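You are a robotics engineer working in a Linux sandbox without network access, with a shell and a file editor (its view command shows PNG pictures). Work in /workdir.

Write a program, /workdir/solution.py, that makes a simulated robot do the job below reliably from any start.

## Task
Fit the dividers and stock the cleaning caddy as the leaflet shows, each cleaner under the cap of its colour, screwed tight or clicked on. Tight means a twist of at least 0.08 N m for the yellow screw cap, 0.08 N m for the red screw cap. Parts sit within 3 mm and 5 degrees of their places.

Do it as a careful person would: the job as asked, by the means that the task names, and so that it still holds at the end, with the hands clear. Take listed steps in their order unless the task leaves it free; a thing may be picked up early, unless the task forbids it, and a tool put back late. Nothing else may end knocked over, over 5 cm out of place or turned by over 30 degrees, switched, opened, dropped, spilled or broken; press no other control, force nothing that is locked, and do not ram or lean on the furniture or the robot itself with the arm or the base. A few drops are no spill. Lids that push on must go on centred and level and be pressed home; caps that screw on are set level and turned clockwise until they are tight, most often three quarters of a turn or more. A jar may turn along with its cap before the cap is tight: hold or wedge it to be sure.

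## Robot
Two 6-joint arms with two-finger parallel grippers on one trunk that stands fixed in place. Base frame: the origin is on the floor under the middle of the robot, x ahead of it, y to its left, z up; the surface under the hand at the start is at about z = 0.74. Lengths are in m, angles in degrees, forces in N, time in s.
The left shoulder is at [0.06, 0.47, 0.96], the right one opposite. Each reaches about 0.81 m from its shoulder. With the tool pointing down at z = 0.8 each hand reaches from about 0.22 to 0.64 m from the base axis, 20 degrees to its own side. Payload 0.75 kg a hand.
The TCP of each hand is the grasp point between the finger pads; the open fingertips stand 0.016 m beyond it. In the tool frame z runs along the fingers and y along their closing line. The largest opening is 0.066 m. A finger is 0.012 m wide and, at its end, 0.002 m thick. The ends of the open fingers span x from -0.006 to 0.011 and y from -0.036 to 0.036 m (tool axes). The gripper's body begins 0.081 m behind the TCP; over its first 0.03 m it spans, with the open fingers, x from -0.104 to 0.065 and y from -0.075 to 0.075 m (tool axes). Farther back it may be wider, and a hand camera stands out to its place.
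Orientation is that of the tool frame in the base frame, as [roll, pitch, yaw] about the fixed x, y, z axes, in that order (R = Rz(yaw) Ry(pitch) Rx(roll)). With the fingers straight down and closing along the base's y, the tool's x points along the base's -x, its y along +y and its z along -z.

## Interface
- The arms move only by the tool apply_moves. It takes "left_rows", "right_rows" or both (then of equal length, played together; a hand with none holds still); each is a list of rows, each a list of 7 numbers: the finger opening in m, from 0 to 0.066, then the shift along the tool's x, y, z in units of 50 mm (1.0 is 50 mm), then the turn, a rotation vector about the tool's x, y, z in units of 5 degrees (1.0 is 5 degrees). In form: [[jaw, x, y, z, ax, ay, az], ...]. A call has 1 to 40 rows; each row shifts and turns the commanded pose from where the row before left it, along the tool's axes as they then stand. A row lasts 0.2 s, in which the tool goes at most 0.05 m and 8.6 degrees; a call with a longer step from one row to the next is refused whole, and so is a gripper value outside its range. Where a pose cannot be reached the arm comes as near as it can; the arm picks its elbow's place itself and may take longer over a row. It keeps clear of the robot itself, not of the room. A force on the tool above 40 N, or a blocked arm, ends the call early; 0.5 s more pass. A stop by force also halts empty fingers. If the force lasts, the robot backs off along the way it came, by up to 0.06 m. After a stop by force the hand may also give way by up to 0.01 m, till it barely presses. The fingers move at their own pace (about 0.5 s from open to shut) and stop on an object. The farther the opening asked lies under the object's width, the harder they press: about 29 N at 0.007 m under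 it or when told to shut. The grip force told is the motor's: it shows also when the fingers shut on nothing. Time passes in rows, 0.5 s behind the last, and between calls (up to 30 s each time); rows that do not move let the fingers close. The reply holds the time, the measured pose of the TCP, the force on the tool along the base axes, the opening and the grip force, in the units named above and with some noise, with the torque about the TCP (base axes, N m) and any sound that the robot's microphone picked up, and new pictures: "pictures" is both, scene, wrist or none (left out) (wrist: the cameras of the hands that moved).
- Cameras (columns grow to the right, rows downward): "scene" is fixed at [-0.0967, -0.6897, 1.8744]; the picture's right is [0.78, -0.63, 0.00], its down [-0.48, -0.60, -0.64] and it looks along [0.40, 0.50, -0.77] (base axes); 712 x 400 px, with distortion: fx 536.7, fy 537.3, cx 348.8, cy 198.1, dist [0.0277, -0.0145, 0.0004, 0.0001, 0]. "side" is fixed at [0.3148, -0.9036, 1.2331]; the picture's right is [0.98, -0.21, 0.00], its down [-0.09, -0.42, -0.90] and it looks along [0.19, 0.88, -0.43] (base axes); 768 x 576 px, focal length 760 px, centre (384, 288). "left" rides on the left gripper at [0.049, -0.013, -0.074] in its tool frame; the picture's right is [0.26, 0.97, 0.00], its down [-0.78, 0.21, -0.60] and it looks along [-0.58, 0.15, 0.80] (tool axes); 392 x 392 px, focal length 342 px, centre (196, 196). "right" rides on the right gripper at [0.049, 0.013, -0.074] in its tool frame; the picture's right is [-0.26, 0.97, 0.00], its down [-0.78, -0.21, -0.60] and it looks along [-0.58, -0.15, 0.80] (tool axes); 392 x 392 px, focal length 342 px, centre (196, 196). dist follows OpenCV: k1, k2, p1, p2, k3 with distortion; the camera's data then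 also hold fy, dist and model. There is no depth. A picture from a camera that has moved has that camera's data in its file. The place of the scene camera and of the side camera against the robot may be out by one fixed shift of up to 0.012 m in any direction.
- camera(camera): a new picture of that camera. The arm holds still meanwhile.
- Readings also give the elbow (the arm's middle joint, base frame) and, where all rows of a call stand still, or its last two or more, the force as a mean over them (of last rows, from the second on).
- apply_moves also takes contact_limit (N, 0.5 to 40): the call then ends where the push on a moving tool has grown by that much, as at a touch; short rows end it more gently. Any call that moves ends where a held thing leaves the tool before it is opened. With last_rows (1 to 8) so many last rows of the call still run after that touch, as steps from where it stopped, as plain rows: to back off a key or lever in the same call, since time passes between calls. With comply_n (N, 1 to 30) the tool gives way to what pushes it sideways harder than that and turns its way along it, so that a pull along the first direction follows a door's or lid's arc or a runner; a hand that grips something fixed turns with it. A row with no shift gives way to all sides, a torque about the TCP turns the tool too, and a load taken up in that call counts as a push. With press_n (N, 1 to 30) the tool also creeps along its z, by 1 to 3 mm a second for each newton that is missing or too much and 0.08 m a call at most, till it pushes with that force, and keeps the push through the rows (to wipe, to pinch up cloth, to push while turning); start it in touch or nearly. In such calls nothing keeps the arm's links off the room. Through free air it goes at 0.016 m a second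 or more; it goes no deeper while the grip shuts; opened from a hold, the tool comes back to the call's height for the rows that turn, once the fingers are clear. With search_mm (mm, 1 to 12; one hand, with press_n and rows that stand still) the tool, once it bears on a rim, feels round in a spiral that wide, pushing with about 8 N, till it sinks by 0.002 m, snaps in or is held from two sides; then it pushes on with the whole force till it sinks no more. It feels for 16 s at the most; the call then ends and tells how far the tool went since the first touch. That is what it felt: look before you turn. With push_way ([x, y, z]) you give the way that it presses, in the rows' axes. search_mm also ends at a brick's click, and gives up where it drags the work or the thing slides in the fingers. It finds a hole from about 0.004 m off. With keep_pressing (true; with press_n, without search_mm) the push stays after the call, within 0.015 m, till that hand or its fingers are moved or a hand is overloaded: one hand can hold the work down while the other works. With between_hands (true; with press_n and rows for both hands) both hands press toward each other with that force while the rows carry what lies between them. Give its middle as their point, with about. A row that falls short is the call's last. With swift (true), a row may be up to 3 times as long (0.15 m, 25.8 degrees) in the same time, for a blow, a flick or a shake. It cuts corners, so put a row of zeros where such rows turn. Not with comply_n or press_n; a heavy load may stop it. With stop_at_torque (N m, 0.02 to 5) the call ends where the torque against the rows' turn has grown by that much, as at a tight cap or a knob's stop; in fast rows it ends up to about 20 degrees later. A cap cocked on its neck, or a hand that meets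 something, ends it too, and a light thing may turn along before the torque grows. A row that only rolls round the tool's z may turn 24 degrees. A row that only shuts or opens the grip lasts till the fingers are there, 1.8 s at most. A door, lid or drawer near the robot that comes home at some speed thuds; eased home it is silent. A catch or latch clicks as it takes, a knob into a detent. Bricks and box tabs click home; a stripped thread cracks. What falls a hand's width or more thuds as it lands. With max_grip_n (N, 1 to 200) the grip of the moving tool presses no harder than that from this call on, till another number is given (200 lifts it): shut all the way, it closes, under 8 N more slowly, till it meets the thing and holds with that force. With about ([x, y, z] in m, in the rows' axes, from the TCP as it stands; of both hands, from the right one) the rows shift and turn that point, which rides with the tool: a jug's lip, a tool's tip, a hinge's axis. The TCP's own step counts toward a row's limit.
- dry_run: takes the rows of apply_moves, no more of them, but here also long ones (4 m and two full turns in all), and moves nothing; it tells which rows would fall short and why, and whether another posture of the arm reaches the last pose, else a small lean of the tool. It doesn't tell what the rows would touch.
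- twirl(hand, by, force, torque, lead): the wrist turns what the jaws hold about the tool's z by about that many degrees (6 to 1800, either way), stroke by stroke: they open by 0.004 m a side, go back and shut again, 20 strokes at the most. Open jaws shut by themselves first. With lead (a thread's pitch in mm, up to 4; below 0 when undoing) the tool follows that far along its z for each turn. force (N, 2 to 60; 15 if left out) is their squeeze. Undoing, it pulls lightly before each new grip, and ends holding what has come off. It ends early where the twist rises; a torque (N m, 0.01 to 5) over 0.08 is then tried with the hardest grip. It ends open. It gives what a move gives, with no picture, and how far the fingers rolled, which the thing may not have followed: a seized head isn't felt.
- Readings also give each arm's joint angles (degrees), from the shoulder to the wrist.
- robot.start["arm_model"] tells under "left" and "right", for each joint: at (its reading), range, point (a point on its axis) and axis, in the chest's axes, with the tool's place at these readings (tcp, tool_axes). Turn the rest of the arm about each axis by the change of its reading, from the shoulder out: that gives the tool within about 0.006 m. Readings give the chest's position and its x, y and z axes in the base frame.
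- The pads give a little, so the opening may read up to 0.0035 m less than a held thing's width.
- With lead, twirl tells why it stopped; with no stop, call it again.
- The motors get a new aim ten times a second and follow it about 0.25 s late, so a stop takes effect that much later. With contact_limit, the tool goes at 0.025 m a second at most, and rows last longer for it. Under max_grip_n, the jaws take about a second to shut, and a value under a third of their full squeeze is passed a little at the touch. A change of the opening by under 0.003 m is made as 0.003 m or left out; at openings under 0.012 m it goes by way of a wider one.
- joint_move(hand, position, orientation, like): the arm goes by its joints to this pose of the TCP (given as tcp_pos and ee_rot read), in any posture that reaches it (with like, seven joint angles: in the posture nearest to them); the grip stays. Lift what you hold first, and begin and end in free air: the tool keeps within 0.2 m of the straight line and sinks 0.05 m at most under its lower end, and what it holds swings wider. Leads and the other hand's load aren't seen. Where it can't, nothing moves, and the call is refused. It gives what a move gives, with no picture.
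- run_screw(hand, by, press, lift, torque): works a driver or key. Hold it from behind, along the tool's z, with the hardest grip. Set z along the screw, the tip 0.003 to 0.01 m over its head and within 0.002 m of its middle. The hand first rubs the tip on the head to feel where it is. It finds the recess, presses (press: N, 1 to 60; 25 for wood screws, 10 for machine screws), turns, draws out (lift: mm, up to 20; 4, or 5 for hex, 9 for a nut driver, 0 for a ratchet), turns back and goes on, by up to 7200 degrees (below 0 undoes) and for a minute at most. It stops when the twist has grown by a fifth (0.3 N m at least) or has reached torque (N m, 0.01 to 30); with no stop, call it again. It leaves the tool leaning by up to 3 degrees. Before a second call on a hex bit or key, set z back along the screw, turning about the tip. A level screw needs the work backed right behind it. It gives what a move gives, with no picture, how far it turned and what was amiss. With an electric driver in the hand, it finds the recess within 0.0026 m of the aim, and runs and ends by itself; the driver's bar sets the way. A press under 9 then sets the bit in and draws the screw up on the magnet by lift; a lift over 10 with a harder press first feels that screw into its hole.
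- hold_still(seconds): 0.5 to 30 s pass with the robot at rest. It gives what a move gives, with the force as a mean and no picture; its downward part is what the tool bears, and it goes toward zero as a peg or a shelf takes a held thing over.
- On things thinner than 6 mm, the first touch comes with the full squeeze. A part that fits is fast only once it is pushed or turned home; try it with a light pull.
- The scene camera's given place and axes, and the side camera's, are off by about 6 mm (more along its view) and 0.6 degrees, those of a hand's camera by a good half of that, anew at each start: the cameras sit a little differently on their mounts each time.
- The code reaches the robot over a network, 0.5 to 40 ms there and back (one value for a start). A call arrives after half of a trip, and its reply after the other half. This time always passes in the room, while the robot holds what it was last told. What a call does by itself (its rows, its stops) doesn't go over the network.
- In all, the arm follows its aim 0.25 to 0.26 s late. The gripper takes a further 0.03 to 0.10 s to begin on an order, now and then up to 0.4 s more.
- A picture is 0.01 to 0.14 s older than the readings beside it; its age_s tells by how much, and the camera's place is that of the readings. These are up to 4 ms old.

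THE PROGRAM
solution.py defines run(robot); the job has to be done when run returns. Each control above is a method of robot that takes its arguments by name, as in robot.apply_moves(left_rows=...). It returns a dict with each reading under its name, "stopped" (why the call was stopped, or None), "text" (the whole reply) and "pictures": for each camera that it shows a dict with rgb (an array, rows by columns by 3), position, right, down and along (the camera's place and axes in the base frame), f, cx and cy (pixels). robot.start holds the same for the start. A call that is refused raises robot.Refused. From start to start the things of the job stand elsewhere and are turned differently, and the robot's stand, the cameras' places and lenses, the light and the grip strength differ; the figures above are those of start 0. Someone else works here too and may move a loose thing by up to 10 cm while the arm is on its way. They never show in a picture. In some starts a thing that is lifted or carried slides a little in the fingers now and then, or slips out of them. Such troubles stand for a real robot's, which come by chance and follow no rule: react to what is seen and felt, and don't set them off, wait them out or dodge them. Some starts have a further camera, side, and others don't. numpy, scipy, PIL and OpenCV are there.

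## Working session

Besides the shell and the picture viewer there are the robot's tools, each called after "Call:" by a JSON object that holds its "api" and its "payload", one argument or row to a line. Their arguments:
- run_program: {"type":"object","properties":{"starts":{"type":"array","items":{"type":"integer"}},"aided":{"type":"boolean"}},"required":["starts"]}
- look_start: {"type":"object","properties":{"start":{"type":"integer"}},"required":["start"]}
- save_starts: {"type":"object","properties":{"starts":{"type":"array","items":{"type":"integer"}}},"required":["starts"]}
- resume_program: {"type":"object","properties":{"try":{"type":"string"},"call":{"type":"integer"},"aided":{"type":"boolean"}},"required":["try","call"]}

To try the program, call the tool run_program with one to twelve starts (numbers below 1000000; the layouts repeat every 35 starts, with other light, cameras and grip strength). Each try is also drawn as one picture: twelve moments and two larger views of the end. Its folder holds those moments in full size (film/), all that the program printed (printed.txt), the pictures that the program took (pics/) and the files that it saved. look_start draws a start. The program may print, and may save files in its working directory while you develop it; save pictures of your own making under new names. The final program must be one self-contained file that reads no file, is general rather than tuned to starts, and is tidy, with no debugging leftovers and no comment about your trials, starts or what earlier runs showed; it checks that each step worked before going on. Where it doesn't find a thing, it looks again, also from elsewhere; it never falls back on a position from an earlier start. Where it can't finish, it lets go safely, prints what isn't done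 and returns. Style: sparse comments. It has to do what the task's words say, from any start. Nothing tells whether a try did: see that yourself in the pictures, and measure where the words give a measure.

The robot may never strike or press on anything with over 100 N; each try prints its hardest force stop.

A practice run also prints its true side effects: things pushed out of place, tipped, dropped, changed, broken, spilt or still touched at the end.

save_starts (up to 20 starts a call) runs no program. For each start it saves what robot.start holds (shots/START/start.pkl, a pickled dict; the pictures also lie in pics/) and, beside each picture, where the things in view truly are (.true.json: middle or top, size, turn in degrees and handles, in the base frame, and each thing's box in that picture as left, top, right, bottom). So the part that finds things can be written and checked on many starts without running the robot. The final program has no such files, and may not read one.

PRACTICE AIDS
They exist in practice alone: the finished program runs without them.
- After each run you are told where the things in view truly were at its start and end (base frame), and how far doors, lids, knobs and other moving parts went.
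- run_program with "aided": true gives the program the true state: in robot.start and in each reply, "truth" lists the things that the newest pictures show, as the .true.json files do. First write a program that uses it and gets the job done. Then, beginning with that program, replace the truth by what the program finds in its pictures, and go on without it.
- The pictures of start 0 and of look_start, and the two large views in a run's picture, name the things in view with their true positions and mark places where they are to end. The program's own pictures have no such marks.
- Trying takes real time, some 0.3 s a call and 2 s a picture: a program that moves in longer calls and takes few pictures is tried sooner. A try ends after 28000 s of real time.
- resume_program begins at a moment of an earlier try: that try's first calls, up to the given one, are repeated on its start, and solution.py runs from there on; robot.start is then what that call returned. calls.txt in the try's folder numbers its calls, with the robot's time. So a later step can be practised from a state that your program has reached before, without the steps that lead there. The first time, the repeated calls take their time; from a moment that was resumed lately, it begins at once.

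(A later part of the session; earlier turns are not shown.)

```bash
cd /workdir && cat src/j_place.py src/k_caps.py src/h_search.py
```

```text
class Placing(Handling):
    """One hand brings a part to its seat while the other one watches."""

    def __init__(self, robot):
        super().__init__(robot)
        self.sides = []

    def host(self, part):
        return self.cleaners[self.caps.index(part)] if part in self.caps else self.caddy

    def seats(self, part):
        """The poses that a part may take on its host, each with a cost."""
        if part is self.dividers[0]:
            return [(0, standing(0, 0, CADDY_FLOOR, yaw)) for yaw in (0, np.pi)]
        if part in self.dividers:
            side = 1 if part is self.dividers[1] else -1
            return [(0, standing(side * CELL[0] / 2, 0, CADDY_FLOOR, yaw)) for yaw in (np.pi / 2, -np.pi / 2)]
        yaw = heading(part.where()) - heading(self.host(part).where())
        if part in self.caps:
            return [(0.05 * abs(turn), standing(0, 0, CAP_SEATS[self.host(part).kind], yaw + turn * DEG))
                    for turn in range(-90, 91, 15)]
        _, _, column, row = STOCK[self.cleaners.index(part)]
        if part.kind == "bottle":
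            yaw -= wrap(yaw, np.pi / 2)
        return [(100 * abs(turn), standing(column * CELL[0], row * CELL[1], CADDY_FLOOR, yaw + turn * np.pi / 2))
                for turn in (0, 1, -1)]

    def off(self, part, seat):
        return gap(self.host(part).where() @ seat, part.where())

    def over(self, arm, height):
        """The tool's pose that holds its load this high over its seat."""
        return self.holding(arm, self.host(arm.held).where() @ raised(arm.held.seat, height))

    @staticmethod
    def sight(origin, points, screens):
        distance, pieces = np.linalg.norm(points - origin, axis=1), []
        for solids, T in screens:
            T = frame(-origin) @ T
            pieces += [(None, solid, T) for solid in solids]
        return (cast(pieces, (points - origin) / distance[:, None])[1] > distance).mean()

    def post(self, worker, part, target, works, passes=()):
        """Send the free hand to where its camera has a good sight of the other one's work, from a fresh side."""
        eye, tool = self.other(worker), works[0]
        watched = {thing: tool @ inv(worker.where()) @ thing.where() for thing in self.load_of(worker)} or {part: part.where()}
        if part in self.caps:
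            watched[self.host(part)] = self.host(part).where()
        points = np.vstack([carry(T, skin(solid, 0.015)) for thing, T in watched.items() for solid in thing.solids])
        points = points[points[:, 2] > points[:, 2].max() - 0.045]
        points = points[::1 + len(points) // 80]
        foot = carry(watched.get(self.caddy, self.caddy.where()), MM * np.array(block((-104, 0, 104), (-69, 69), (0, 62))))
        screens = [(finger_shapes(round(worker.width, 4), False) + GRIPPER, tool), ([ROBOT_STAND], np.eye(4))]
        near = [(thing.solids, thing.where()) for thing in self.known()
                if thing not in watched and norm(thing.centre() - target) < 0.16]
        options = []
        for cost, T in self.vantages(eye, target, self.bearing(eye, target), 12 * DEG, 0.25, 90):
            lens = carry(T, eye.camera.pose[:3, 3])
            side = (lens - target) / norm(lens - target)
            stale = max([ramp(side @ used, 0.7, 0.95) for used in self.sides[-2:]], default=0)
            edge_on = max(0, 0.5 - abs(watched[part][:3, 1] @ side)) if part in self.dividers else 0
            flat = max(0, (0.35 if part in self.caps else 0.55) - side[2])
            seen = self.sight(lens, points, screens + near) + 0.6 * self.sight(lens, foot, screens)
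            remote = 2 * max(0, norm(lens - target) - 0.25) + 0.4 * ramp(lens[0], 0.19, 0.04)
            options.append((0.0015 * cost + 0.4 * stale + edge_on + 1.5 * flat + remote - seen, T))
        eye.jaw = OPEN
        self.travel({eye: self.first_clear(eye, sorted(options, key=lambda option: option[0]), works, passes)})
        side = eye.camera.where()[:3, 3] - target
        self.sides.append(side / norm(side))
        print('   post az %.0f dip %.0f dist %.2f'%(np.arctan2(side[1],side[0])/DEG,np.arcsin(self.sides[-1][2])/DEG,norm(side)))  # dbg

    def watch(self, part):
        """Both cameras look at a part and its host; a host that is out of their sight is trusted."""
        host = self.host(part)
        arms = self.arms[::-1] if part.parent in self.cleaners else self.arms  # a cap's height shows best from aside
        seen = [self.look(arm, [self.caddy, host, part]) for arm in arms]
        found = {thing for shares in seen for thing, share in shares.items()
                 if share > (FAIR_FIT if thing.parent in self.arms else GOOD_FIT)}
        found |= {thing.parent for thing in found - {part}}
        for thing in (host, part):
            if thing not in found and (thing is part or any(thing in shares for shares in seen)):
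                raise Trouble(f"the {thing.name} is not seen where it should be")

    def take(self, arm, part, lift, rise):
        """Pick a part up, unless it is in the hand already, by a grip that also suits its seat."""
        if arm.held is None:
            T = self.host(part).where()
            grip, place = self.choose(arm, part, [(cost, T @ seat) for cost, seat in self.seats(part)], lift, rise)
            print('grip',part.name,grip.point/MM,'cost %.0f'%grip.cost,Rotation.from_matrix((part.where()@grip.tool)[:3,:3]).as_euler('xyz',degrees=True))  # dbg
            part.seat = inv(T) @ place
            self.pick(arm, part, grip, lift)

    def bring(self, arm, rise, sweep=()):
        part, tool = arm.held, self.over(arm, 0)
        target = carry(self.host(part).where() @ part.seat, UP * (0 if part in self.caps else 0.06))
        self.post(arm, part, target, [tool, raised(tool, rise), *sweep], [*map(arm.reached, self.way_to(arm, self.over(arm, rise)))])
        self.travel({arm: self.over(arm, rise)})

    def line_up(self, arm, height, within):
        """Look and correct until the load hangs this high over its seat."""
        part = arm.held
        for k in range(5):
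            self.watch(part)
            off = self.off(part, raised(part.seat, height))
            print('   off',off/U)  # dbg
            if off[2] < 5 * MM and norm(off[:2]) < within * (1 + k / 5) and norm(off[3:]) < (1.5 + k) * DEG:
                return
            self.move(arm, self.over(arm, height), pace=SLOW)
            self.settle(arm, self.over(arm, height), part.pose[:3, 3], within, 2)
        raise Trouble(f"the {part.name} does not come over its place")

    def set_down(self, arm):
        cleaner = arm.held
        for k in range(4):
            if k:
                self.move(arm, self.over(arm, 0.007), pace=0.004)
                cleaner.slide(0.15)
            self.line_up(arm, 0.007, 3 * MM)
            self.move(arm, self.over(arm, 0.5 * MM), pace=0.004, free=False)
            print('   down',self.off(cleaner,cleaner.seat)/U)  # dbg
            if norm(self.off(cleaner, cleaner.seat)[:2]) < (1.3 + 0.25 * k) * MM:
                break
        self.caddy.loosen(spread(1, 0, 0, 0.5))
        self.let_go(arm, self.caddy, 0.06)
        self.stand(cleaner, CADDY_FLOOR, spread(2, 0.3, 0.2, 3))
        self.watch(cleaner)
STROKE = 100 * DEG
TWIST = 0.15
PUSHES = (14, 21, 28, 33)


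class Capping(Placing):
    """Screwing and clicking caps on, with the left hand."""

    def sweep(self, cap, centre):
        """The tool's poses through that stroke about a screw cap which leaves the open fingers the most room."""
        options = []
        for yaw in np.radians(np.arange(-180, 180, 10)):
            poses = [frame(centre, pointing(yaw - turn)) for turn in np.linspace(0, STROKE, 7)]
            joints = [self.left.joints(T, 3 * DEG) for T in poses]
            if all(q is not None for q in joints) and np.abs(np.diff(joints, axis=0)).max() < 1:
                room = min(self.room(carry(T, hand_skin(OPEN)), [cap, self.host(cap)]) for T in poses)
                options.append((min(room, 0.012) - 0.002 * abs(joints[3][5]), poses))
        if not options:
            raise Trouble(f"the {cap.name} is out of reach")
        return max(options, key=lambda option: option[0])[1]

    def set_on(self, cap):
        """Lower a cap until it rests on its cleaner; the hand still holds it."""
        arm, cleaner, sweep = self.left, self.host(cap), ()
        rest, above = CAP_RESTS[cleaner.kind] - CAP_SEATS[cleaner.kind], cleaner.height - CAP_SEATS[cleaner.kind]
        self.take(arm, cap, above + 0.012, above + 0.015)
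        if cap.kind == "screw cap":
            sweep = self.sweep(cap, self.over(arm, rest)[:3, 3])
            cap.seat = standing(*cap.seat[:3, 3], heading(inv(cleaner.where()) @ sweep[0] @ cap.pose))
        self.bring(arm, above + 0.015, sweep)
        self.line_up(arm, above + 0.006, 1.3 * MM)
        self.move(arm, self.over(arm, rest - 0.002), pace=0.003, free=False)
        cleaner.loosen(spread(1, 0, 0.5, 1))
        cap.slide(0.3)
        self.watch(cap)
        off = self.off(cap, raised(cap.seat, rest))
        print('   set on',off/U); tr(self,cap.paint)  # dbg
        if norm(off[:2]) > 3 * MM or off[2] > 4.5 * MM or norm(off[3:5]) > 5 * DEG:
            raise Trouble(f"the {cap.name} does not sit level on the {cleaner.name}")

    def leave_on(self, cap, height):
        """The fingers have let go: the cap is taken to lie on its cleaner, which may have been shifted."""
        self.left.held = None
        cap.put(standing(0, 0, height), spread(0.7, 2.5, 1.5, 0), self.host(cap))
        self.host(cap).hand_to(self.caddy)
        self.stand(self.host(cap), CADDY_FLOOR, spread(3, 0.3, 0.2, 12 if cap.kind == "screw cap" else 1))
        self.caddy.loosen(spread(1, 0, 0, 0.5))

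    def sits(self, cap, height):
        """Whether a cap lies level on its cleaner, no higher than this; in doubt it is looked at from other sides."""
        for k in range(3):
            if k:
                cap.loosen(spread(1, 3, 2, 0))
                self.post(self.left, cap, cap.centre(), [self.left.where()])
            self.watch(cap)
            off = self.off(cap, standing(0, 0, height))
            print('   sits',off/U); tr(self,cap.paint)  # dbg
            if norm(off[:2]) < 3 * MM and off[2] < 3 * MM and norm(off[3:5]) < 5 * DEG:
                return True
        return False

    def fasten(self, cap):
        cap.put(standing(0, 0, CAP_SEATS[self.host(cap).kind]), spread(0.3, 0.4, 0.3, 0), self.host(cap))
        cap.fast = True

    def click_on(self, cap):
        arm, cleaner = self.left, self.host(cap)
        if cap.parent is not cleaner or not self.sits(cap, CAP_RESTS[cleaner.kind]):
            self.heard = ""
            self.set_on(cap)
            self.let_go(arm, cleaner, 0.035)
            self.leave_on(cap, CAP_RESTS[cleaner.kind])
            if not self.sits(cap, CAP_RESTS[cleaner.kind]):
                raise Trouble(f"the {cap.name} lies askew")
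        if "snap" not in self.heard:
            self.press(arm, cap.top(), PUSHES, "snap")
            self.leave_on(cap, CAP_SEATS[cleaner.kind])
        if not self.sits(cap, CAP_SEATS[cleaner.kind]) or "snap" not in self.heard:
            raise Trouble(f"the {cap.name} does not click on")
        self.fasten(cap)

    def straddle(self, cap):
        """Bring the open fingers down on both sides of a screw cap that lies on its bottle."""
        arm = self.left
        tool, arm.jaw = self.sweep(cap, cap.top() + UP * (PAD[2] - 0.3 * cap.height))[0], 2 * cap.half[0] + 0.016
        self.travel({arm: self.drawn_in(arm, raised(tool, 0.03))})
        self.move(arm, tool, pace=SLOW)

    def screw_on(self, cap):
        """Turn the cap stroke by stroke; it is tight when the bottle, wedged in its cell, stops three in a row."""
        arm, bottle, stops = self.left, self.host(cap), 0
        if cap.parent is bottle:
            self.straddle(cap)
        else:
            self.set_on(cap)
        start = raised(arm.where(), -0.002)
        self.leave_on(cap, CAP_SEATS["bottle"] + 0.002)
        for stroke in range(16):
            if stroke:
                arm.jaw = 2 * cap.half[0] + 0.014
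                self.move(arm, start, free=False)
            reply = self.call("twirl", hand=arm.name, by=STROKE / DEG, force=15, torque=TWIST, lead=3)
            arm.jaw = min(arm.width, OPEN)
            self.take_aim(arm)
            stops = stops + 1 if "torque asked" in (reply["stopped"] or "") else 0
            if stops == 3:
                break
        self.move(arm, self.drawn_in(arm, raised(arm.where(), 0.04)), pace=0.015)
        self.jaws(arm, OPEN)
        ran_down = stops == 3 and stroke > 7
        if not self.sits(cap, (CAP_RESTS if ran_down else CAP_SEATS)["bottle"]):
            self.unscrew(cap)
            raise Trouble(f"the {cap.name} did not take the thread")
        if stops < 3:
            raise Trouble(f"the {cap.name} is not tight yet")
        self.fasten(cap)

    def unscrew(self, cap):
        arm = self.left
        self.straddle(cap)
        self.call("twirl", hand=arm.name, by=-900, force=20, lead=-3)
        if arm.width < 2 * cap.half[0] + 0.003:
            arm.jaw, arm.held, arm.gripped = 0, cap, arm.width
            cap.put(frame(PAD * UP + UP * 0.7 * cap.height, pointing(0)), spread(2, 3, 2, 0), arm)
        else:
            arm.jaw = min(arm.width, OPEN)
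        self.take_aim(arm)
# views over the table: the point in their middle, and the hand's turn and lean in degrees
SURVEY = {"left": ((0.54, 0.13, 0), (0.47, 0.27, -10), (0.45, 0.08, 15), (0.65, 0.15, -45, 10)),
          "right": ((0.55, -0.38, 0), (0.56, -0.35, 35), (0.52, -0.13, 0), (0.52, -0.1, -35))}


class Search(Body):
    """Finding the things."""

    def __init__(self, robot):
        super().__init__(robot)
        self.label_known = False

    def overview(self, arm, x, y, turn=0, lean=-8):
        target = np.array([x, y, TABLE + 0.03])
        return self.vantage(arm, target, self.bearing(arm, target) + turn * DEG, lean * DEG, 0.38)

    def study(self, arm, pic, wanted):
        if any(divider.pose is None or divider in wanted for divider in self.loose(self.dividers)):
            self.find_rack(arm, pic)
        shares = self.observe(arm, pic, self.known(), self.things)
        missing = [thing for thing in self.loose(self.caps + self.cleaners) if thing.pose is None or thing.doubted]
        for thing in dict.fromkeys(missing + wanted):
            if shares.get(thing, 0) < GOOD_FIT and self.find(arm, pic, thing):
                shares[thing] = 1.0
        return shares

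    def find_rack(self, arm, pic):
        """In their tray's clips the dividers hide each other's borders, so they are first found as one."""
        clips = {divider: y for divider, y in zip(self.dividers, CLIPS) if divider.parent is None}
        before, self.rack.solids = {divider: divider.pose for divider in clips}, rack_shape(clips)
        for divider in clips:
            divider.pose = None
        found = self.find(arm, pic, self.rack)
        for divider, y in clips.items():
            divider.pose = before[divider]
            if found:
                divider.put(standing(0, y * MM, 0), spread(1.5, 0.5, 0.7, 0.5), self.rack)
                divider.hand_to(None)

    def calibrate(self, arm, shots):
        """The fingers show where the camera sits on the hand; the picture that agrees best with the rest is used."""
        fits = []
        for pic in shots:
            arm.took(pic)
            fits.append(self.fit_fingers(arm, pic))
        fits = [fit for fit in fits if fit[2] and fit[2].share > 0.6]
        if fits:
            self.belief.fuse(*min(fits, key=lambda a: sum(norm((a[2].step - b[2].step)[:3]) for b in fits)))

    def survey(self):
        """Look over the table. The pictures are gone through twice, as the first pass finds the wrists' errors."""
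        shots = {arm: [] for arm in self.arms}
        for arm in self.arms:
            arm.jaw = OPEN
        for k in range(4):
            self.travel({arm: self.overview(arm, *SURVEY[arm.name][k]) for arm in self.arms})
            for arm in self.arms:
                shots[arm].append(self.snap(arm))
        for arm in self.arms:
            arm.gains = white_balance(shots[arm])
            shots[arm] = [Picture(data, arm.gains) for data in shots[arm]]
            self.calibrate(arm, shots[arm])
        prior = self.belief.P.copy()
        for _ in range(2):
            self.belief.P, self.label_known = prior.copy(), False
            for thing in [*self.things, self.rack]:
                thing.pose = None
            for arm in self.arms:
                arm.errors[[0, *range(6, 18)]] = 0
            for k in range(4):
                for arm in self.arms:
                    arm.took(shots[arm][k])
                for arm in self.arms:
                    self.study(arm, shots[arm][k], [self.caddy] if self.caddy.pose is None else [])
                    self.read_label(arm, shots[arm][k])

    def read_label(self, arm, pic):
        side = self.label_side(arm, pic) if self.caddy.pose is not None and not self.label_known else 0
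        if side:
            self.label_known = True
            self.caddy.pose = self.caddy.pose @ standing(0, 0, 0, (side < 0) * np.pi)

    def seek(self, arm, thing):
        """Look for a thing around its last known place, then all over the table."""
        spots = [] if thing.pose is None else [(*thing.centre()[:2], turn) for turn in (0, 40, -40)]
        tries = [(arm, spot) for spot in spots + list(SURVEY[arm.name])]
        tries += [(each, (x, -y * each.side, turn)) for each in (arm, self.other(arm))
                  for x, y, turn in product((0.55, 0.33), (0.1, 0.28, 0.45), (-25, 25))]
        for each, spot in tries:
            if each.held:
                continue
            try:
                self.travel({each: self.overview(each, *spot)})
            except Trouble:
                continue
            if self.study(each, self.shoot(each), [thing]).get(thing, 0) > GOOD_FIT:
                return
        raise Trouble(f"the {thing.name} cannot be found")

    def find_label(self):
        arm = self.right
        for k in range(6):
            if self.label_known:
                return
            T = self.caddy.where()
            facing = heading(T) + np.pi / 2
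            facing = wrap(facing - self.bearing(arm, T[:3, 3]), np.pi) + self.bearing(arm, T[:3, 3]) + (k % 2) * np.pi
            eye = arm if k < 4 else self.left
            try:
                self.travel({eye: self.vantage(eye, self.caddy.centre(), wrap(facing), 0, 0.28 + 0.04 * (k // 2))})
            except Trouble:
                continue
            pic = self.shoot(eye)
            self.study(eye, pic, [self.caddy])
            self.read_label(eye, pic)
        if not self.label_known:
            raise Trouble("the caddy's label cannot be seen")
```

```bash
cd /workdir && cat src/f_scene.py; cat devrun.py x1.py build.py; cat s.sh g.sh
```

```text
FAIR_FIT, GOOD_FIT, CLEAR_FIT = 0.32, 0.42, 0.6
PLAINNESS = {"screw cap": 0, "push cap": 0, "bottle": 1, "caddy": 2, "can": 3, "shaker": 3, "divider": 4}
DEBUG = False  # dbg


class Scene:
    """The things of the job, and what the hands' cameras tell about them."""

    def __init__(self, start):
        belief = self.belief = Belief()
        self.left, self.right = Arm(belief, "left", start), Arm(belief, "right", start)
        self.arms = (self.left, self.right)
        self.caddy = Thing(belief, "caddy", "caddy", "white", caddy_shape())
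        self.dividers = [Thing(belief, "long divider", "divider", "teal", long_shape())] + [
            Thing(belief, f"short divider {k}", "divider", "teal", short_shape()) for k in (1, 2)]
        self.cleaners = [Thing(belief, f"{colour} {kind}", kind, colour, CLEANER_SHAPES[kind](colour))
                         for colour, kind, _, _ in STOCK]
        self.caps = [Thing(belief, f"{colour} cap", "screw cap" if kind == "bottle" else "push cap", colour,
                           cap_shape(colour, *CAP_SIZES[kind])) for colour, kind, _, _ in STOCK]
        self.rack = Thing(belief, "rack", "rack", "teal", rack_shape(dict(zip(self.dividers, CLIPS))))
        self.tray = Thing(belief, "tray", "tray", "none", tray_shape())
        self.tray.put(np.eye(4), np.zeros(6), self.rack)
        self.things = [self.caddy] + self.dividers + self.cleaners + self.caps

    def known(self):
        return [thing for thing in self.things if thing.pose is not None]

    def cap_on(self, thing):
        return next((cap for cap in self.caps if cap.parent is thing), None)

    @staticmethod
    def loose(things):
        return [thing for thing in things if thing.parent is None]

    def pieces(self, C, without=None, toward=None):
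        """The solids that a camera at C may see; with toward, only those in line with that thing."""
        back = inv(C)
        pieces = [("stand", ROBOT_STAND, back)]
        for thing in self.known():
            T = back @ thing.where()
            if thing is not without and (toward is None or self.in_line(C[:3, 3], thing, toward)):
                pieces += [(thing.name, solid, T) for solid in thing.solids]
        for arm in self.arms:
            T = back @ arm.where()
            if arm.fingers is not without:
                own = norm(C[:3, 3] - arm.camera.where()[:3, 3]) < MM
                solids = finger_shapes(round(arm.width, 4), False) + ([] if own else GRIPPER)
                pieces += [(arm.name, solid, T) for solid in solids]
        return pieces

    @staticmethod
    def in_line(eye, a, b):
        u, v = a.centre() - eye, b.centre() - eye
        apart = np.arccos(np.clip(u @ v / norm(u) / norm(v), -1, 1))
        return apart < np.arcsin(min(1, a.radius / norm(u))) + np.arcsin(min(1, b.radius / norm(v))) + 0.1

    def fit(self, arm, pic, node, within=None):
        T, G, S = self.belief.between(arm.camera, node)
        others = self.pieces(arm.camera.where(), node, node if isinstance(node, Thing) else None)
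        return G, S, trace(pic, node, T, S, others, within)

    def fit_fingers(self, arm, pic):
        arm.fingers.solids = finger_shapes(round(arm.width, 4), True)
        return self.fit(arm, pic, arm.fingers)

    def in_view(self, arm, pic, thing):
        Q = carry(inv(arm.camera.where()), thing.centre())
        margin = thing.radius / max(Q[2], 0.05) * pic.focal[0] * 0.7
        return Q[2] > 0.03 and norm(Q) < 0.65 and pic.inside(pic.project(Q[None]), -margin)[0]

    def observe(self, arm, pic, things, focus):
        """Refine the things' poses from a picture, the plainest first; returns the share found of each outline."""
        shares, eye = {}, arm.camera.where()[:3, 3]
        queue = [thing for thing in things if thing.pose is not None and self.in_view(arm, pic, thing)]
        queue.sort(key=lambda thing: (PLAINNESS[thing.kind], norm(thing.centre() - eye)))
        for last in (False, True):
            waiting, queue = queue, []
            for thing in waiting:
                G, S, fit = self.fit(arm, pic, thing)
                if fit is None or self.mistakable(arm, thing, S):
                    continue
                if fit.share < CLEAR_FIT:
                    if not last:
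                        queue.append(thing)
                        continue
                    if fit.points < 30 or (thing.fast and thing in self.dividers) or self.hidden(arm, pic, thing):
                        continue
                    if thing in [self.cap_on(sought) or sought for sought in focus]:
                        G, S, fit = self.refit(arm, pic, thing, fit) or (G, S, fit)
                if fit.share > GOOD_FIT:
                    self.belief.fuse(G, S, fit._replace(information=fit.information * ramp(fit.share, 0.35, 0.8)))
                shares[thing], thing.doubted = fit.share, fit.share < (GOOD_FIT if thing.doubted else 0.15)
        return shares

    def mistakable(self, arm, thing, S):
        """Whether a divider's place is so uncertain that its neighbour could be taken for it."""
        across = arm.camera.where()[:3, :3].T @ thing.where()[:3, 1]
        return thing in self.dividers and across @ S[:3, :3] @ across > 0.011 ** 2

    def hidden(self, arm, pic, thing):
        return (thing is not self.caddy and not thing.rides_on(arm)
                and self.filled(arm.camera.where(), pic, thing, thing.where())[0] < 0.25)

    def refit(self, arm, pic, thing, poor):
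        """A clearly better fit on the idea that the thing has been pushed, or has slid in the fingers."""
        saved, moved = self.belief.P.copy(), thing.parent if thing.fast else thing
        if moved.parent in self.arms:
            moved.slide(1)
        else:
            moved.loosen(spread(3, 3, 4, 0) if moved.parent in self.cleaners else spread(6, 1, 3 if moved.kind == "divider" else 0.5, 4))
        G, S, fit = self.fit(arm, pic, thing)
        if fit and fit.share > max(CLEAR_FIT, poor.share + 0.25) and fit.points > 0.6 * poor.points:
            print('   refit',thing.name,'%.2f -> %.2f'%(poor.share,fit.share),fit.step/U)  # dbg
            return G, S, fit
        self.belief.P = saved

    @staticmethod
    def on_level(C, pic, uv, z):
        rays = pic.rays(uv) @ C[:3, :3].T
        return C[:3, 3] + rays * ((z - C[2, 3]) / np.minimum(rays[:, 2], -0.05))[:, None]

    @staticmethod
    def silhouette(C, pic, thing, pose, paint, grow=0):
        mask, T = np.zeros(pic.rgb.shape[:2], np.uint8), inv(C) @ pose
        for solid in thing.solids:
            Q = carry(T, solid.verts)
            if solid.paint == paint and Q[:, 2].min() > 0.01:
                cv2.fillConvexPoly(mask, cv2.convexHull(np.rint(pic.project(Q)).astype(np.int32)), 1)
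        return cv2.dilate(mask, np.ones((2 * grow + 1,) * 2, np.uint8)) > 0

    def unclaimed(self, C, pic, thing):
        """Where the picture has the thing's paint and no other known thing accounts for it."""
        mask = pic.paint[thing.paint] > 0.5
        for other in self.known():
            if other is not thing and any(solid.paint == thing.paint for solid in other.solids):
                mask &= ~self.silhouette(C, pic, other, other.where(), thing.paint, 3)
        return mask

    def blob_guesses(self, C, pic, thing):
        mask, foot, guesses = self.unclaimed(C, pic, thing), TABLE + TRAY, []
        count, labels, stats, _ = cv2.connectedComponentsWithStats(mask.astype(np.uint8), connectivity=4)
        for k in 1 + np.flatnonzero(stats[1:, cv2.CC_STAT_AREA] > 120):
            blob, options = np.argwhere(labels == k)[:, ::-1], []
            for level in (0.15, 0.3, 0.45, 0.6, 0.75) if thing in self.cleaners else (0.55,):
                points = self.on_level(C, pic, blob, foot + level * thing.height)[:, :2]
                centre, yaw = points.mean(0), 0.0
                if thing.kind == "divider":
                    along = np.linalg.eigh(np.cov(points.T))[1][:, 1]
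                    ends = np.percentile((points - centre) @ along, [1, 99])
                    slant = thing.height * abs((centre - C[:2, 3]) @ along) / (C[2, 3] - foot - level * thing.height)
                    if not 0.55 < np.ptp(ends) / (2 * thing.half[0] + slant) < 1.2:
                        continue
                    centre, yaw = centre + along * ends.mean(), np.arctan2(along[1], along[0])
                if 0.15 < centre[0] < (0.77 if thing.kind == "divider" else 0.72) and abs(centre[1]) < 0.65:
                    shape = self.silhouette(C, pic, thing, standing(*centre, foot, yaw), thing.paint)
                    covered = (shape & mask).sum()
                    if covered > (0.07 if thing in self.cleaners else 0.15) * shape.sum() and len(blob) < 1.8 * shape.sum():
                        options.append((covered - 0.2 * shape.sum(), centre, yaw))
            if options:
                _, centre, yaw = max(options, key=lambda option: option[0])
                guesses += [(standing(*centre, foot, yaw + turn * DEG), blob)
                            for turn in ((0, 30, -30) if thing.kind == "bottle" else (0,))]
        return guesses

    def rack_guesses(self, C, pic):
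        """Slide the rack's shape, at many headings, over each large patch of its paint."""
        mask, foot, peaks = self.unclaimed(C, pic, self.rack), TABLE + TRAY, []
        vote = (np.where(mask, 1, -1) * (1 - pic.paint["dark"])).astype(np.float32)
        vote = cv2.copyMakeBorder(cv2.resize(vote, None, fx=0.5, fy=0.5, interpolation=cv2.INTER_AREA), *[24] * 4, 0)
        _, _, stats, middles = cv2.connectedComponentsWithStats(mask.astype(np.uint8))
        yaws = np.arange(0, 360, 12) * DEG if self.rack.pose is None else heading(self.rack.pose) + np.arange(-36, 37, 12) * DEG
        for uv in middles[1:][stats[1:, cv2.CC_STAT_AREA] > 700]:
            for yaw in yaws:
                at = uv
                for _ in range(2):
                    pose = standing(*self.on_level(C, pic, at, foot + 0.03)[0, :2], foot, yaw)
                    shape = self.silhouette(C, pic, self.rack, pose, "teal")[::2, ::2].astype(np.float32)
                    _, score, _, shift = cv2.minMaxLoc(cv2.matchTemplate(vote, shape, cv2.TM_CCORR))
                    at = at + 2 * (np.array(shift) - 24)
                peaks.append((score, standing(*self.on_level(C, pic, at, foot + 0.03)[0, :2], foot, yaw)))
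        peaks.sort(key=lambda peak: -peak[0])
        return [(T, np.argwhere(mask & self.silhouette(C, pic, self.rack, T, "teal", 20))[:, ::-1])
                for score, T in peaks[:3] if score > 300]

    def caddy_guesses(self, C, pic):
        """Slide the rim's shape, at many headings, over a map of all that is not table."""
        pitch, corner = 4 * MM, np.array([0.05, -0.6])
        cells = np.stack(np.meshgrid(np.arange(190), np.arange(300), indexing="ij"), -1)
        Q = carry(inv(C), np.dstack([corner + cells * pitch, np.full(cells.shape[:2], TABLE + CADDY_RIM)]))
        uv = pic.project(np.maximum(Q, (-9, -9, 0.01)).reshape(-1, 3)).reshape(cells.shape)
        solid = pic.paint["white"]
        if any(thing.parent is self.caddy for thing in self.known()):
            solid = np.max([solid] + [pic.paint[name] for name in HUES], axis=0)
        seen = pic.inside(uv) * (1 - sample(pic.paint["dark"], uv))
        top = (seen * (sample(solid, uv) - 0.5)).astype(np.float32)
        offsets = np.stack(np.meshgrid(*[np.arange(-38, 39) * pitch] * 2, indexing="ij"), -1)
        peaks, last = [], 0 if self.caddy.pose is None else heading(self.caddy.where())
        for yaw in last + np.radians(np.arange(-90, 90, 10)):
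            out = (np.abs(offsets @ about(2, yaw)[:2, :2]) - (0.105, 0.069)).max(-1)
            inner, ring = out < 0, (out > 0.008) & (out < 0.032)
            score = cv2.filter2D(top, -1, inner / inner.sum() - ring / ring.sum(), borderType=cv2.BORDER_CONSTANT)
            score[int((0.68 - corner[0]) / pitch):] = -1
            cell = np.unravel_index(score.argmax(), score.shape)
            peaks.append((score.max(), standing(*(corner + np.array(cell) * pitch), TABLE, yaw)))
        peaks.sort(key=lambda peak: -peak[0])
        return [(T, None) for score, T in peaks[:4] if score > 0.3]

    def filled(self, C, pic, thing, pose):
        """How much of the thing shows at this pose, and the share of that which has its paint; labels are left out."""
        T = inv(C) @ pose
        corners = pic.project(np.maximum(np.vstack([carry(T, solid.verts) for solid in thing.solids]), (-9, -9, 0.02)))
        uv = np.stack(np.meshgrid(*np.linspace(corners.min(0), corners.max(0), 30).T), -1).reshape(-1, 2)
        rays = pic.rays(uv)
        which, depth = cast([(thing.name, solid, T) for solid in thing.solids], rays)
        uv, rays, depth, which = (a[which >= 0] for a in (uv, rays, depth, which))
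        shown = pic.inside(uv, 0) & (cast(self.pieces(C, thing, thing), rays)[1] > depth)
        plain = shown & (np.array([solid.paint for solid in thing.solids])[which] == thing.paint)
        if thing in self.cleaners:
            plain &= carry(inv(T), rays * depth[:, None])[:, 2] > 0.68 * thing.height
        if plain.sum() < 5:
            return shown.sum() / max(len(shown), 1), 0.0
        return shown.mean(), (sample(pic.paint[thing.paint], uv[None, plain]) > (0.5 if thing is self.caddy else 0.2)).mean()

    def find(self, arm, pic, thing):
        """Search a picture for a thing, wherever it may stand."""
        C, best = arm.camera.where(), None
        before, saved = (thing.pose, thing.parent), self.belief.P.copy()
        sigmas = {"caddy": spread(50, 0.2, 0.1, 8), "divider": spread(50, 1, 0.7, 8), "rack": spread(50, 0.5, 0.2, 6),
                  "bottle": spread(50, 1.5, 0.2, 12)}.get(thing.kind, spread(50, 2, 0.2, 0.5))
        guesses = (self.caddy_guesses(C, pic) if thing is self.caddy else self.rack_guesses(C, pic) if thing is self.rack
                   else self.blob_guesses(C, pic, thing))
        for T, blob in guesses:
            thing.put(T, sigmas)
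            G, S, fit = self.fit(arm, pic, thing, within=12)
            if fit is None or fit.points < (100 if thing in (self.caddy, self.rack) else 25):
                continue
            thing.pose = C @ nudge(inv(C) @ T, fit.step)
            shown, fill = self.filled(C, pic, thing, thing.pose)
            merit = fit.share * ramp(shown, 0.45, 0.65) * (ramp(fill, 0.7, 0.9) if thing in self.caps else ramp(fill, 0.55, 0.8))
            if blob is not None:
                merit *= self.silhouette(C, pic, thing, thing.pose, thing.paint, 2)[blob[:, 1], blob[:, 0]].mean() ** 2
            if DEBUG: print('      ',thing.name,thing.pose[:3,3],'share %.2f n %d shown %.2f fill %.2f merit %.2f'%(fit.share,fit.points,shown,fill,merit),self.crowded(thing))  # dbg
            if merit > (best[0] if best else 0.42) and not self.crowded(thing):
                best = merit, T[2, 3], thing.pose, fit
        if best is None:
            (thing.pose, thing.parent), self.belief.P = before, saved
            return False
        # start anew from the fitted place, so that the guess's own error is not laid to the arm
        _, foot, found, fit = best
        sight = found[:3, 3] - C[:3, 3]
        thing.put(standing(*C[:3, 3] + sight * (foot - C[2, 3]) / sight[2], heading(found)), sigmas)
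        T, G, S = self.belief.between(arm.camera, thing)
        self.belief.fuse(G, S, fit._replace(step=gap(T, inv(C) @ found)))
        thing.doubted = False
        return True

    def crowded(self, thing):
        """Whether this pose would put the thing and another loose one in the same place."""
        for other in self.known():
            if other is not thing and other.parent is None and not other.doubted:
                for a, b in ((thing, other), (other, thing)):
                    if (np.abs(carry(inv(a.where()), b.centre())[:2]) < a.half + 0.3 * b.half.min()).all():
                        return True
        return False

    def label_side(self, arm, pic):
        """+1 if the picture shows the label where the caddy's pose has it, -1 if opposite, 0 if it cannot tell."""
        C, T = arm.camera.where(), self.caddy.where()
        for side in (1, -1):
            patch = carry(T, MM * np.array(block(np.arange(-38, 39, 4), (-69.5 * side,), np.arange(20, 45, 4))))
            sight = C[:3, 3] - patch.mean(0)
            if -side * T[:3, 1] @ sight < 0.17 * norm(sight):
                continue
            Q = carry(inv(C), patch)
            distance = np.linalg.norm(Q, axis=1)
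            uv = pic.project(Q)
            shown = pic.inside(uv) & (cast(self.pieces(C), Q / distance[:, None])[1] > distance - 3 * MM)
            if shown.mean() > 0.35:
                teal, white = (sample(pic.paint[name], uv[None, shown]).mean() for name in ("teal", "white"))
                return side if teal > 0.25 else -side if teal < 0.04 and white > 0.5 else 0
        return 0
import pickle,time,os,sys
from PIL import Image,ImageDraw
np.set_printoptions(suppress=True,linewidth=200,formatter={'float':lambda x:'%6.2f'%x})
U=np.repeat([MM,DEG],3)
_src=open('/workdir/lib.py').read();exec(_src[_src.index('def tname'):_src.index('class _U')])
class Logged:
    def __init__(s,robot,n=0): s.robot=robot;s.start=robot.start;s.Refused=robot.Refused;s.n=n;s.L=[('start',{},robot.start)];s.last=robot.start;s.truth={};s.note(robot.start)
    def note(s,r):
        s.last=r
    def __getattr__(s,name):
        def f(**kw):
            r=getattr(s.robot,name)(**kw);s.n+=1;s.L.append((name,kw,r));s.note(r)
            odd=[l for l in r['text'].split('\n') if l and not l.startswith(('left_','right_','chest','t:')) and 'joints allow' not in l and not(name=='camera' and 'png' in l)]
            if name!='camera':
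                odd=[l for l in odd if not l.startswith(('stops so far','stopped:'))]
                hs=[h for h in('left','right') if h+'_rows' in kw or kw.get('hand')==h]
                print(f"[{s.n}] {r['t']:.0f}s",name if name!='apply_moves' else max(len(kw.get(h+'_rows',())) for h in hs),{k:v for k,v in kw.items() if 'rows' not in k and name!='joint_move' and k!='max_grip_n'} or '',*[f"{h[0]} {r[h+'_tcp_pos']} w{r[h+'_grip_width']} g{r[h+'_grasp_force']} F{r[h+'_contact_force']}" for h in hs],r['stopped'] or '',odd or '')
            return r
        return f
def instrument(cls):
    obs,mv=cls.observe,cls.move
    def observe(s,arm,pic,things,focus):
        sh=obs(s,arm,pic,things,focus);print(f'   [{s.robot.n}] {arm.name} sees',' '.join(f"{t.name.replace(' ','_')[:10]}:{v:.2f}" for t,v in sh.items()))
        if SAVE:
            im=overlay(s,arm,pic,1.25);ImageDraw.Draw(im).text((3,3),f'{s.robot.n} {arm.name}',fill=(255,0,0));os.makedirs('ov',exist_ok=True);im.save(f'ov/{s.robot.n:03d}{arm.name[0]}.jpg',quality=90)
        return sh
    def move(s,arm,*goals,**kw):
        mv(s,arm,*goals,**kw);print('        miss',gap(goals[-1],arm.where())/U,'sag',arm.sag/DEG)
    cls.observe,cls.move=observe,move
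SAVE=True
class _P(pickle.Pickler):
    def persistent_id(s,o):
        if isinstance(o,type) and globals().get(o.__name__) is o and o.__module__==_P.__module__: return o.__name__
        if isinstance(o,Logged): return 'None'
class _U(pickle.Unpickler):
    def persistent_load(s,n): return globals().get(n)
def checkpoint(job,tag):
    _P(open(f'ck_{tag}.pkl','wb')).dump((job.robot.n,job));print('=== checkpoint',tag,'call',job.robot.n)
def restore(robot,path):
    n,job=_U(open('/workdir/runs/'+path,'rb')).load();job.robot=Logged(robot,n);return job
def dump(job):
    for k in range(0,len(job.robot.L),60): pickle.dump(job.robot.L[k:k+60],open('log_%04d.pkl'%k,'wb'))
def tr(job,*names):
    if 'truth' not in job.robot.start: return
    r=job.robot.robot.camera(camera='scene');job.robot.n+=1;job.robot.L.append(('camera',{},r))
    for t in r.get('truth',()):
        if any(n in t['name'] for n in names): print('      TRUE',*[v if k in('name','centre') else f'{k}={v}' for k,v in t.items() if k not in('box','size','handles')])

def judge(job):
    if 'truth' not in job.robot.start: return
    T={}
    for c in('scene','left','right'):
        r=job.robot.robot.camera(camera=c);job.robot.n+=1;job.robot.L.append(('camera',{},r))
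        for t in r.get('truth',()): T[(t['name'],tuple(t['centre']))]=t
    c=[t for t in T.values() if 'caddy' in t['name']][0];F=standing(*c['centre'][:2],TABLE,c['yaw']*DEG)
    print('JUDGE caddy',c['centre'],c['yaw'],'est',job.caddy.centre(),heading(job.caddy.where())/DEG)
    for t in T.values():
        p=carry(inv(F),t['centre'])/MM
        if norm(p[:2])<130 and t is not c: print('JUDGE  %-18s'%t['name'],p,'yaw',int(wrap(t['yaw']-c['yaw'],360)),'tilt',t['tilt'],'foot',round((t['foot_top_z'][0]-TABLE)/MM))
_attempt=Job.attempt
def attempt(s,step,thing):
    out=sys.stdout
    if step.__name__=='prepare': sys.stdout=open('quiet.txt','w')
    ok=_attempt(s,step,thing);sys.stdout=out
    print('===',step.__name__,thing.name,ok,'call',s.robot.n,'t',[r['t'] for _,_,r in s.robot.L if 't' in r][-1])
    return ok
Job.attempt=attempt
def run(robot):
    instrument(Job);job=Job(Logged(robot))
    try:
        undone=job.work();judge(job);print('UNDONE',undone)
    finally: dump(job)
import glob,sys
def source(debug=True):
    s='\n\n'.join(open(f).read().rstrip()+'\n' for f in sorted(glob.glob('/workdir/src/*.py')))
    return s if debug else '\n'.join(l for l in s.split('\n') if not l.endswith('# dbg'))
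if __name__=='__main__':
    s=source(len(sys.argv)>1)
    for extra in sys.argv[1:]: s+='\n\n'+open(extra).read()
    open('/workdir/solution.py','w').write(s);compile(s,'solution.py','exec');print(len(s.split('\n')),'lines')
#!/bin/bash
# s.sh RUN from to [width]
awk -v a=$2 -v b=$3 'match($0,/^ *\[[0-9]+\]/){s=substr($0,RSTART,RLENGTH);gsub(/[^0-9]/,"",s);n=s+0} n>=a&&n<=b' runs/$1*/printed.txt | grep -v "^        miss\|joint_move" | sed 's/  */ /g' | cut -c1-${4:-170}
#!/bin/bash
grep -E "^===.*False|trouble|slipped|meet|heard|stopped|UNDONE|Error|${2:-xxxx}" runs/$1*/printed.txt | cut -c1-${3:-200}
```

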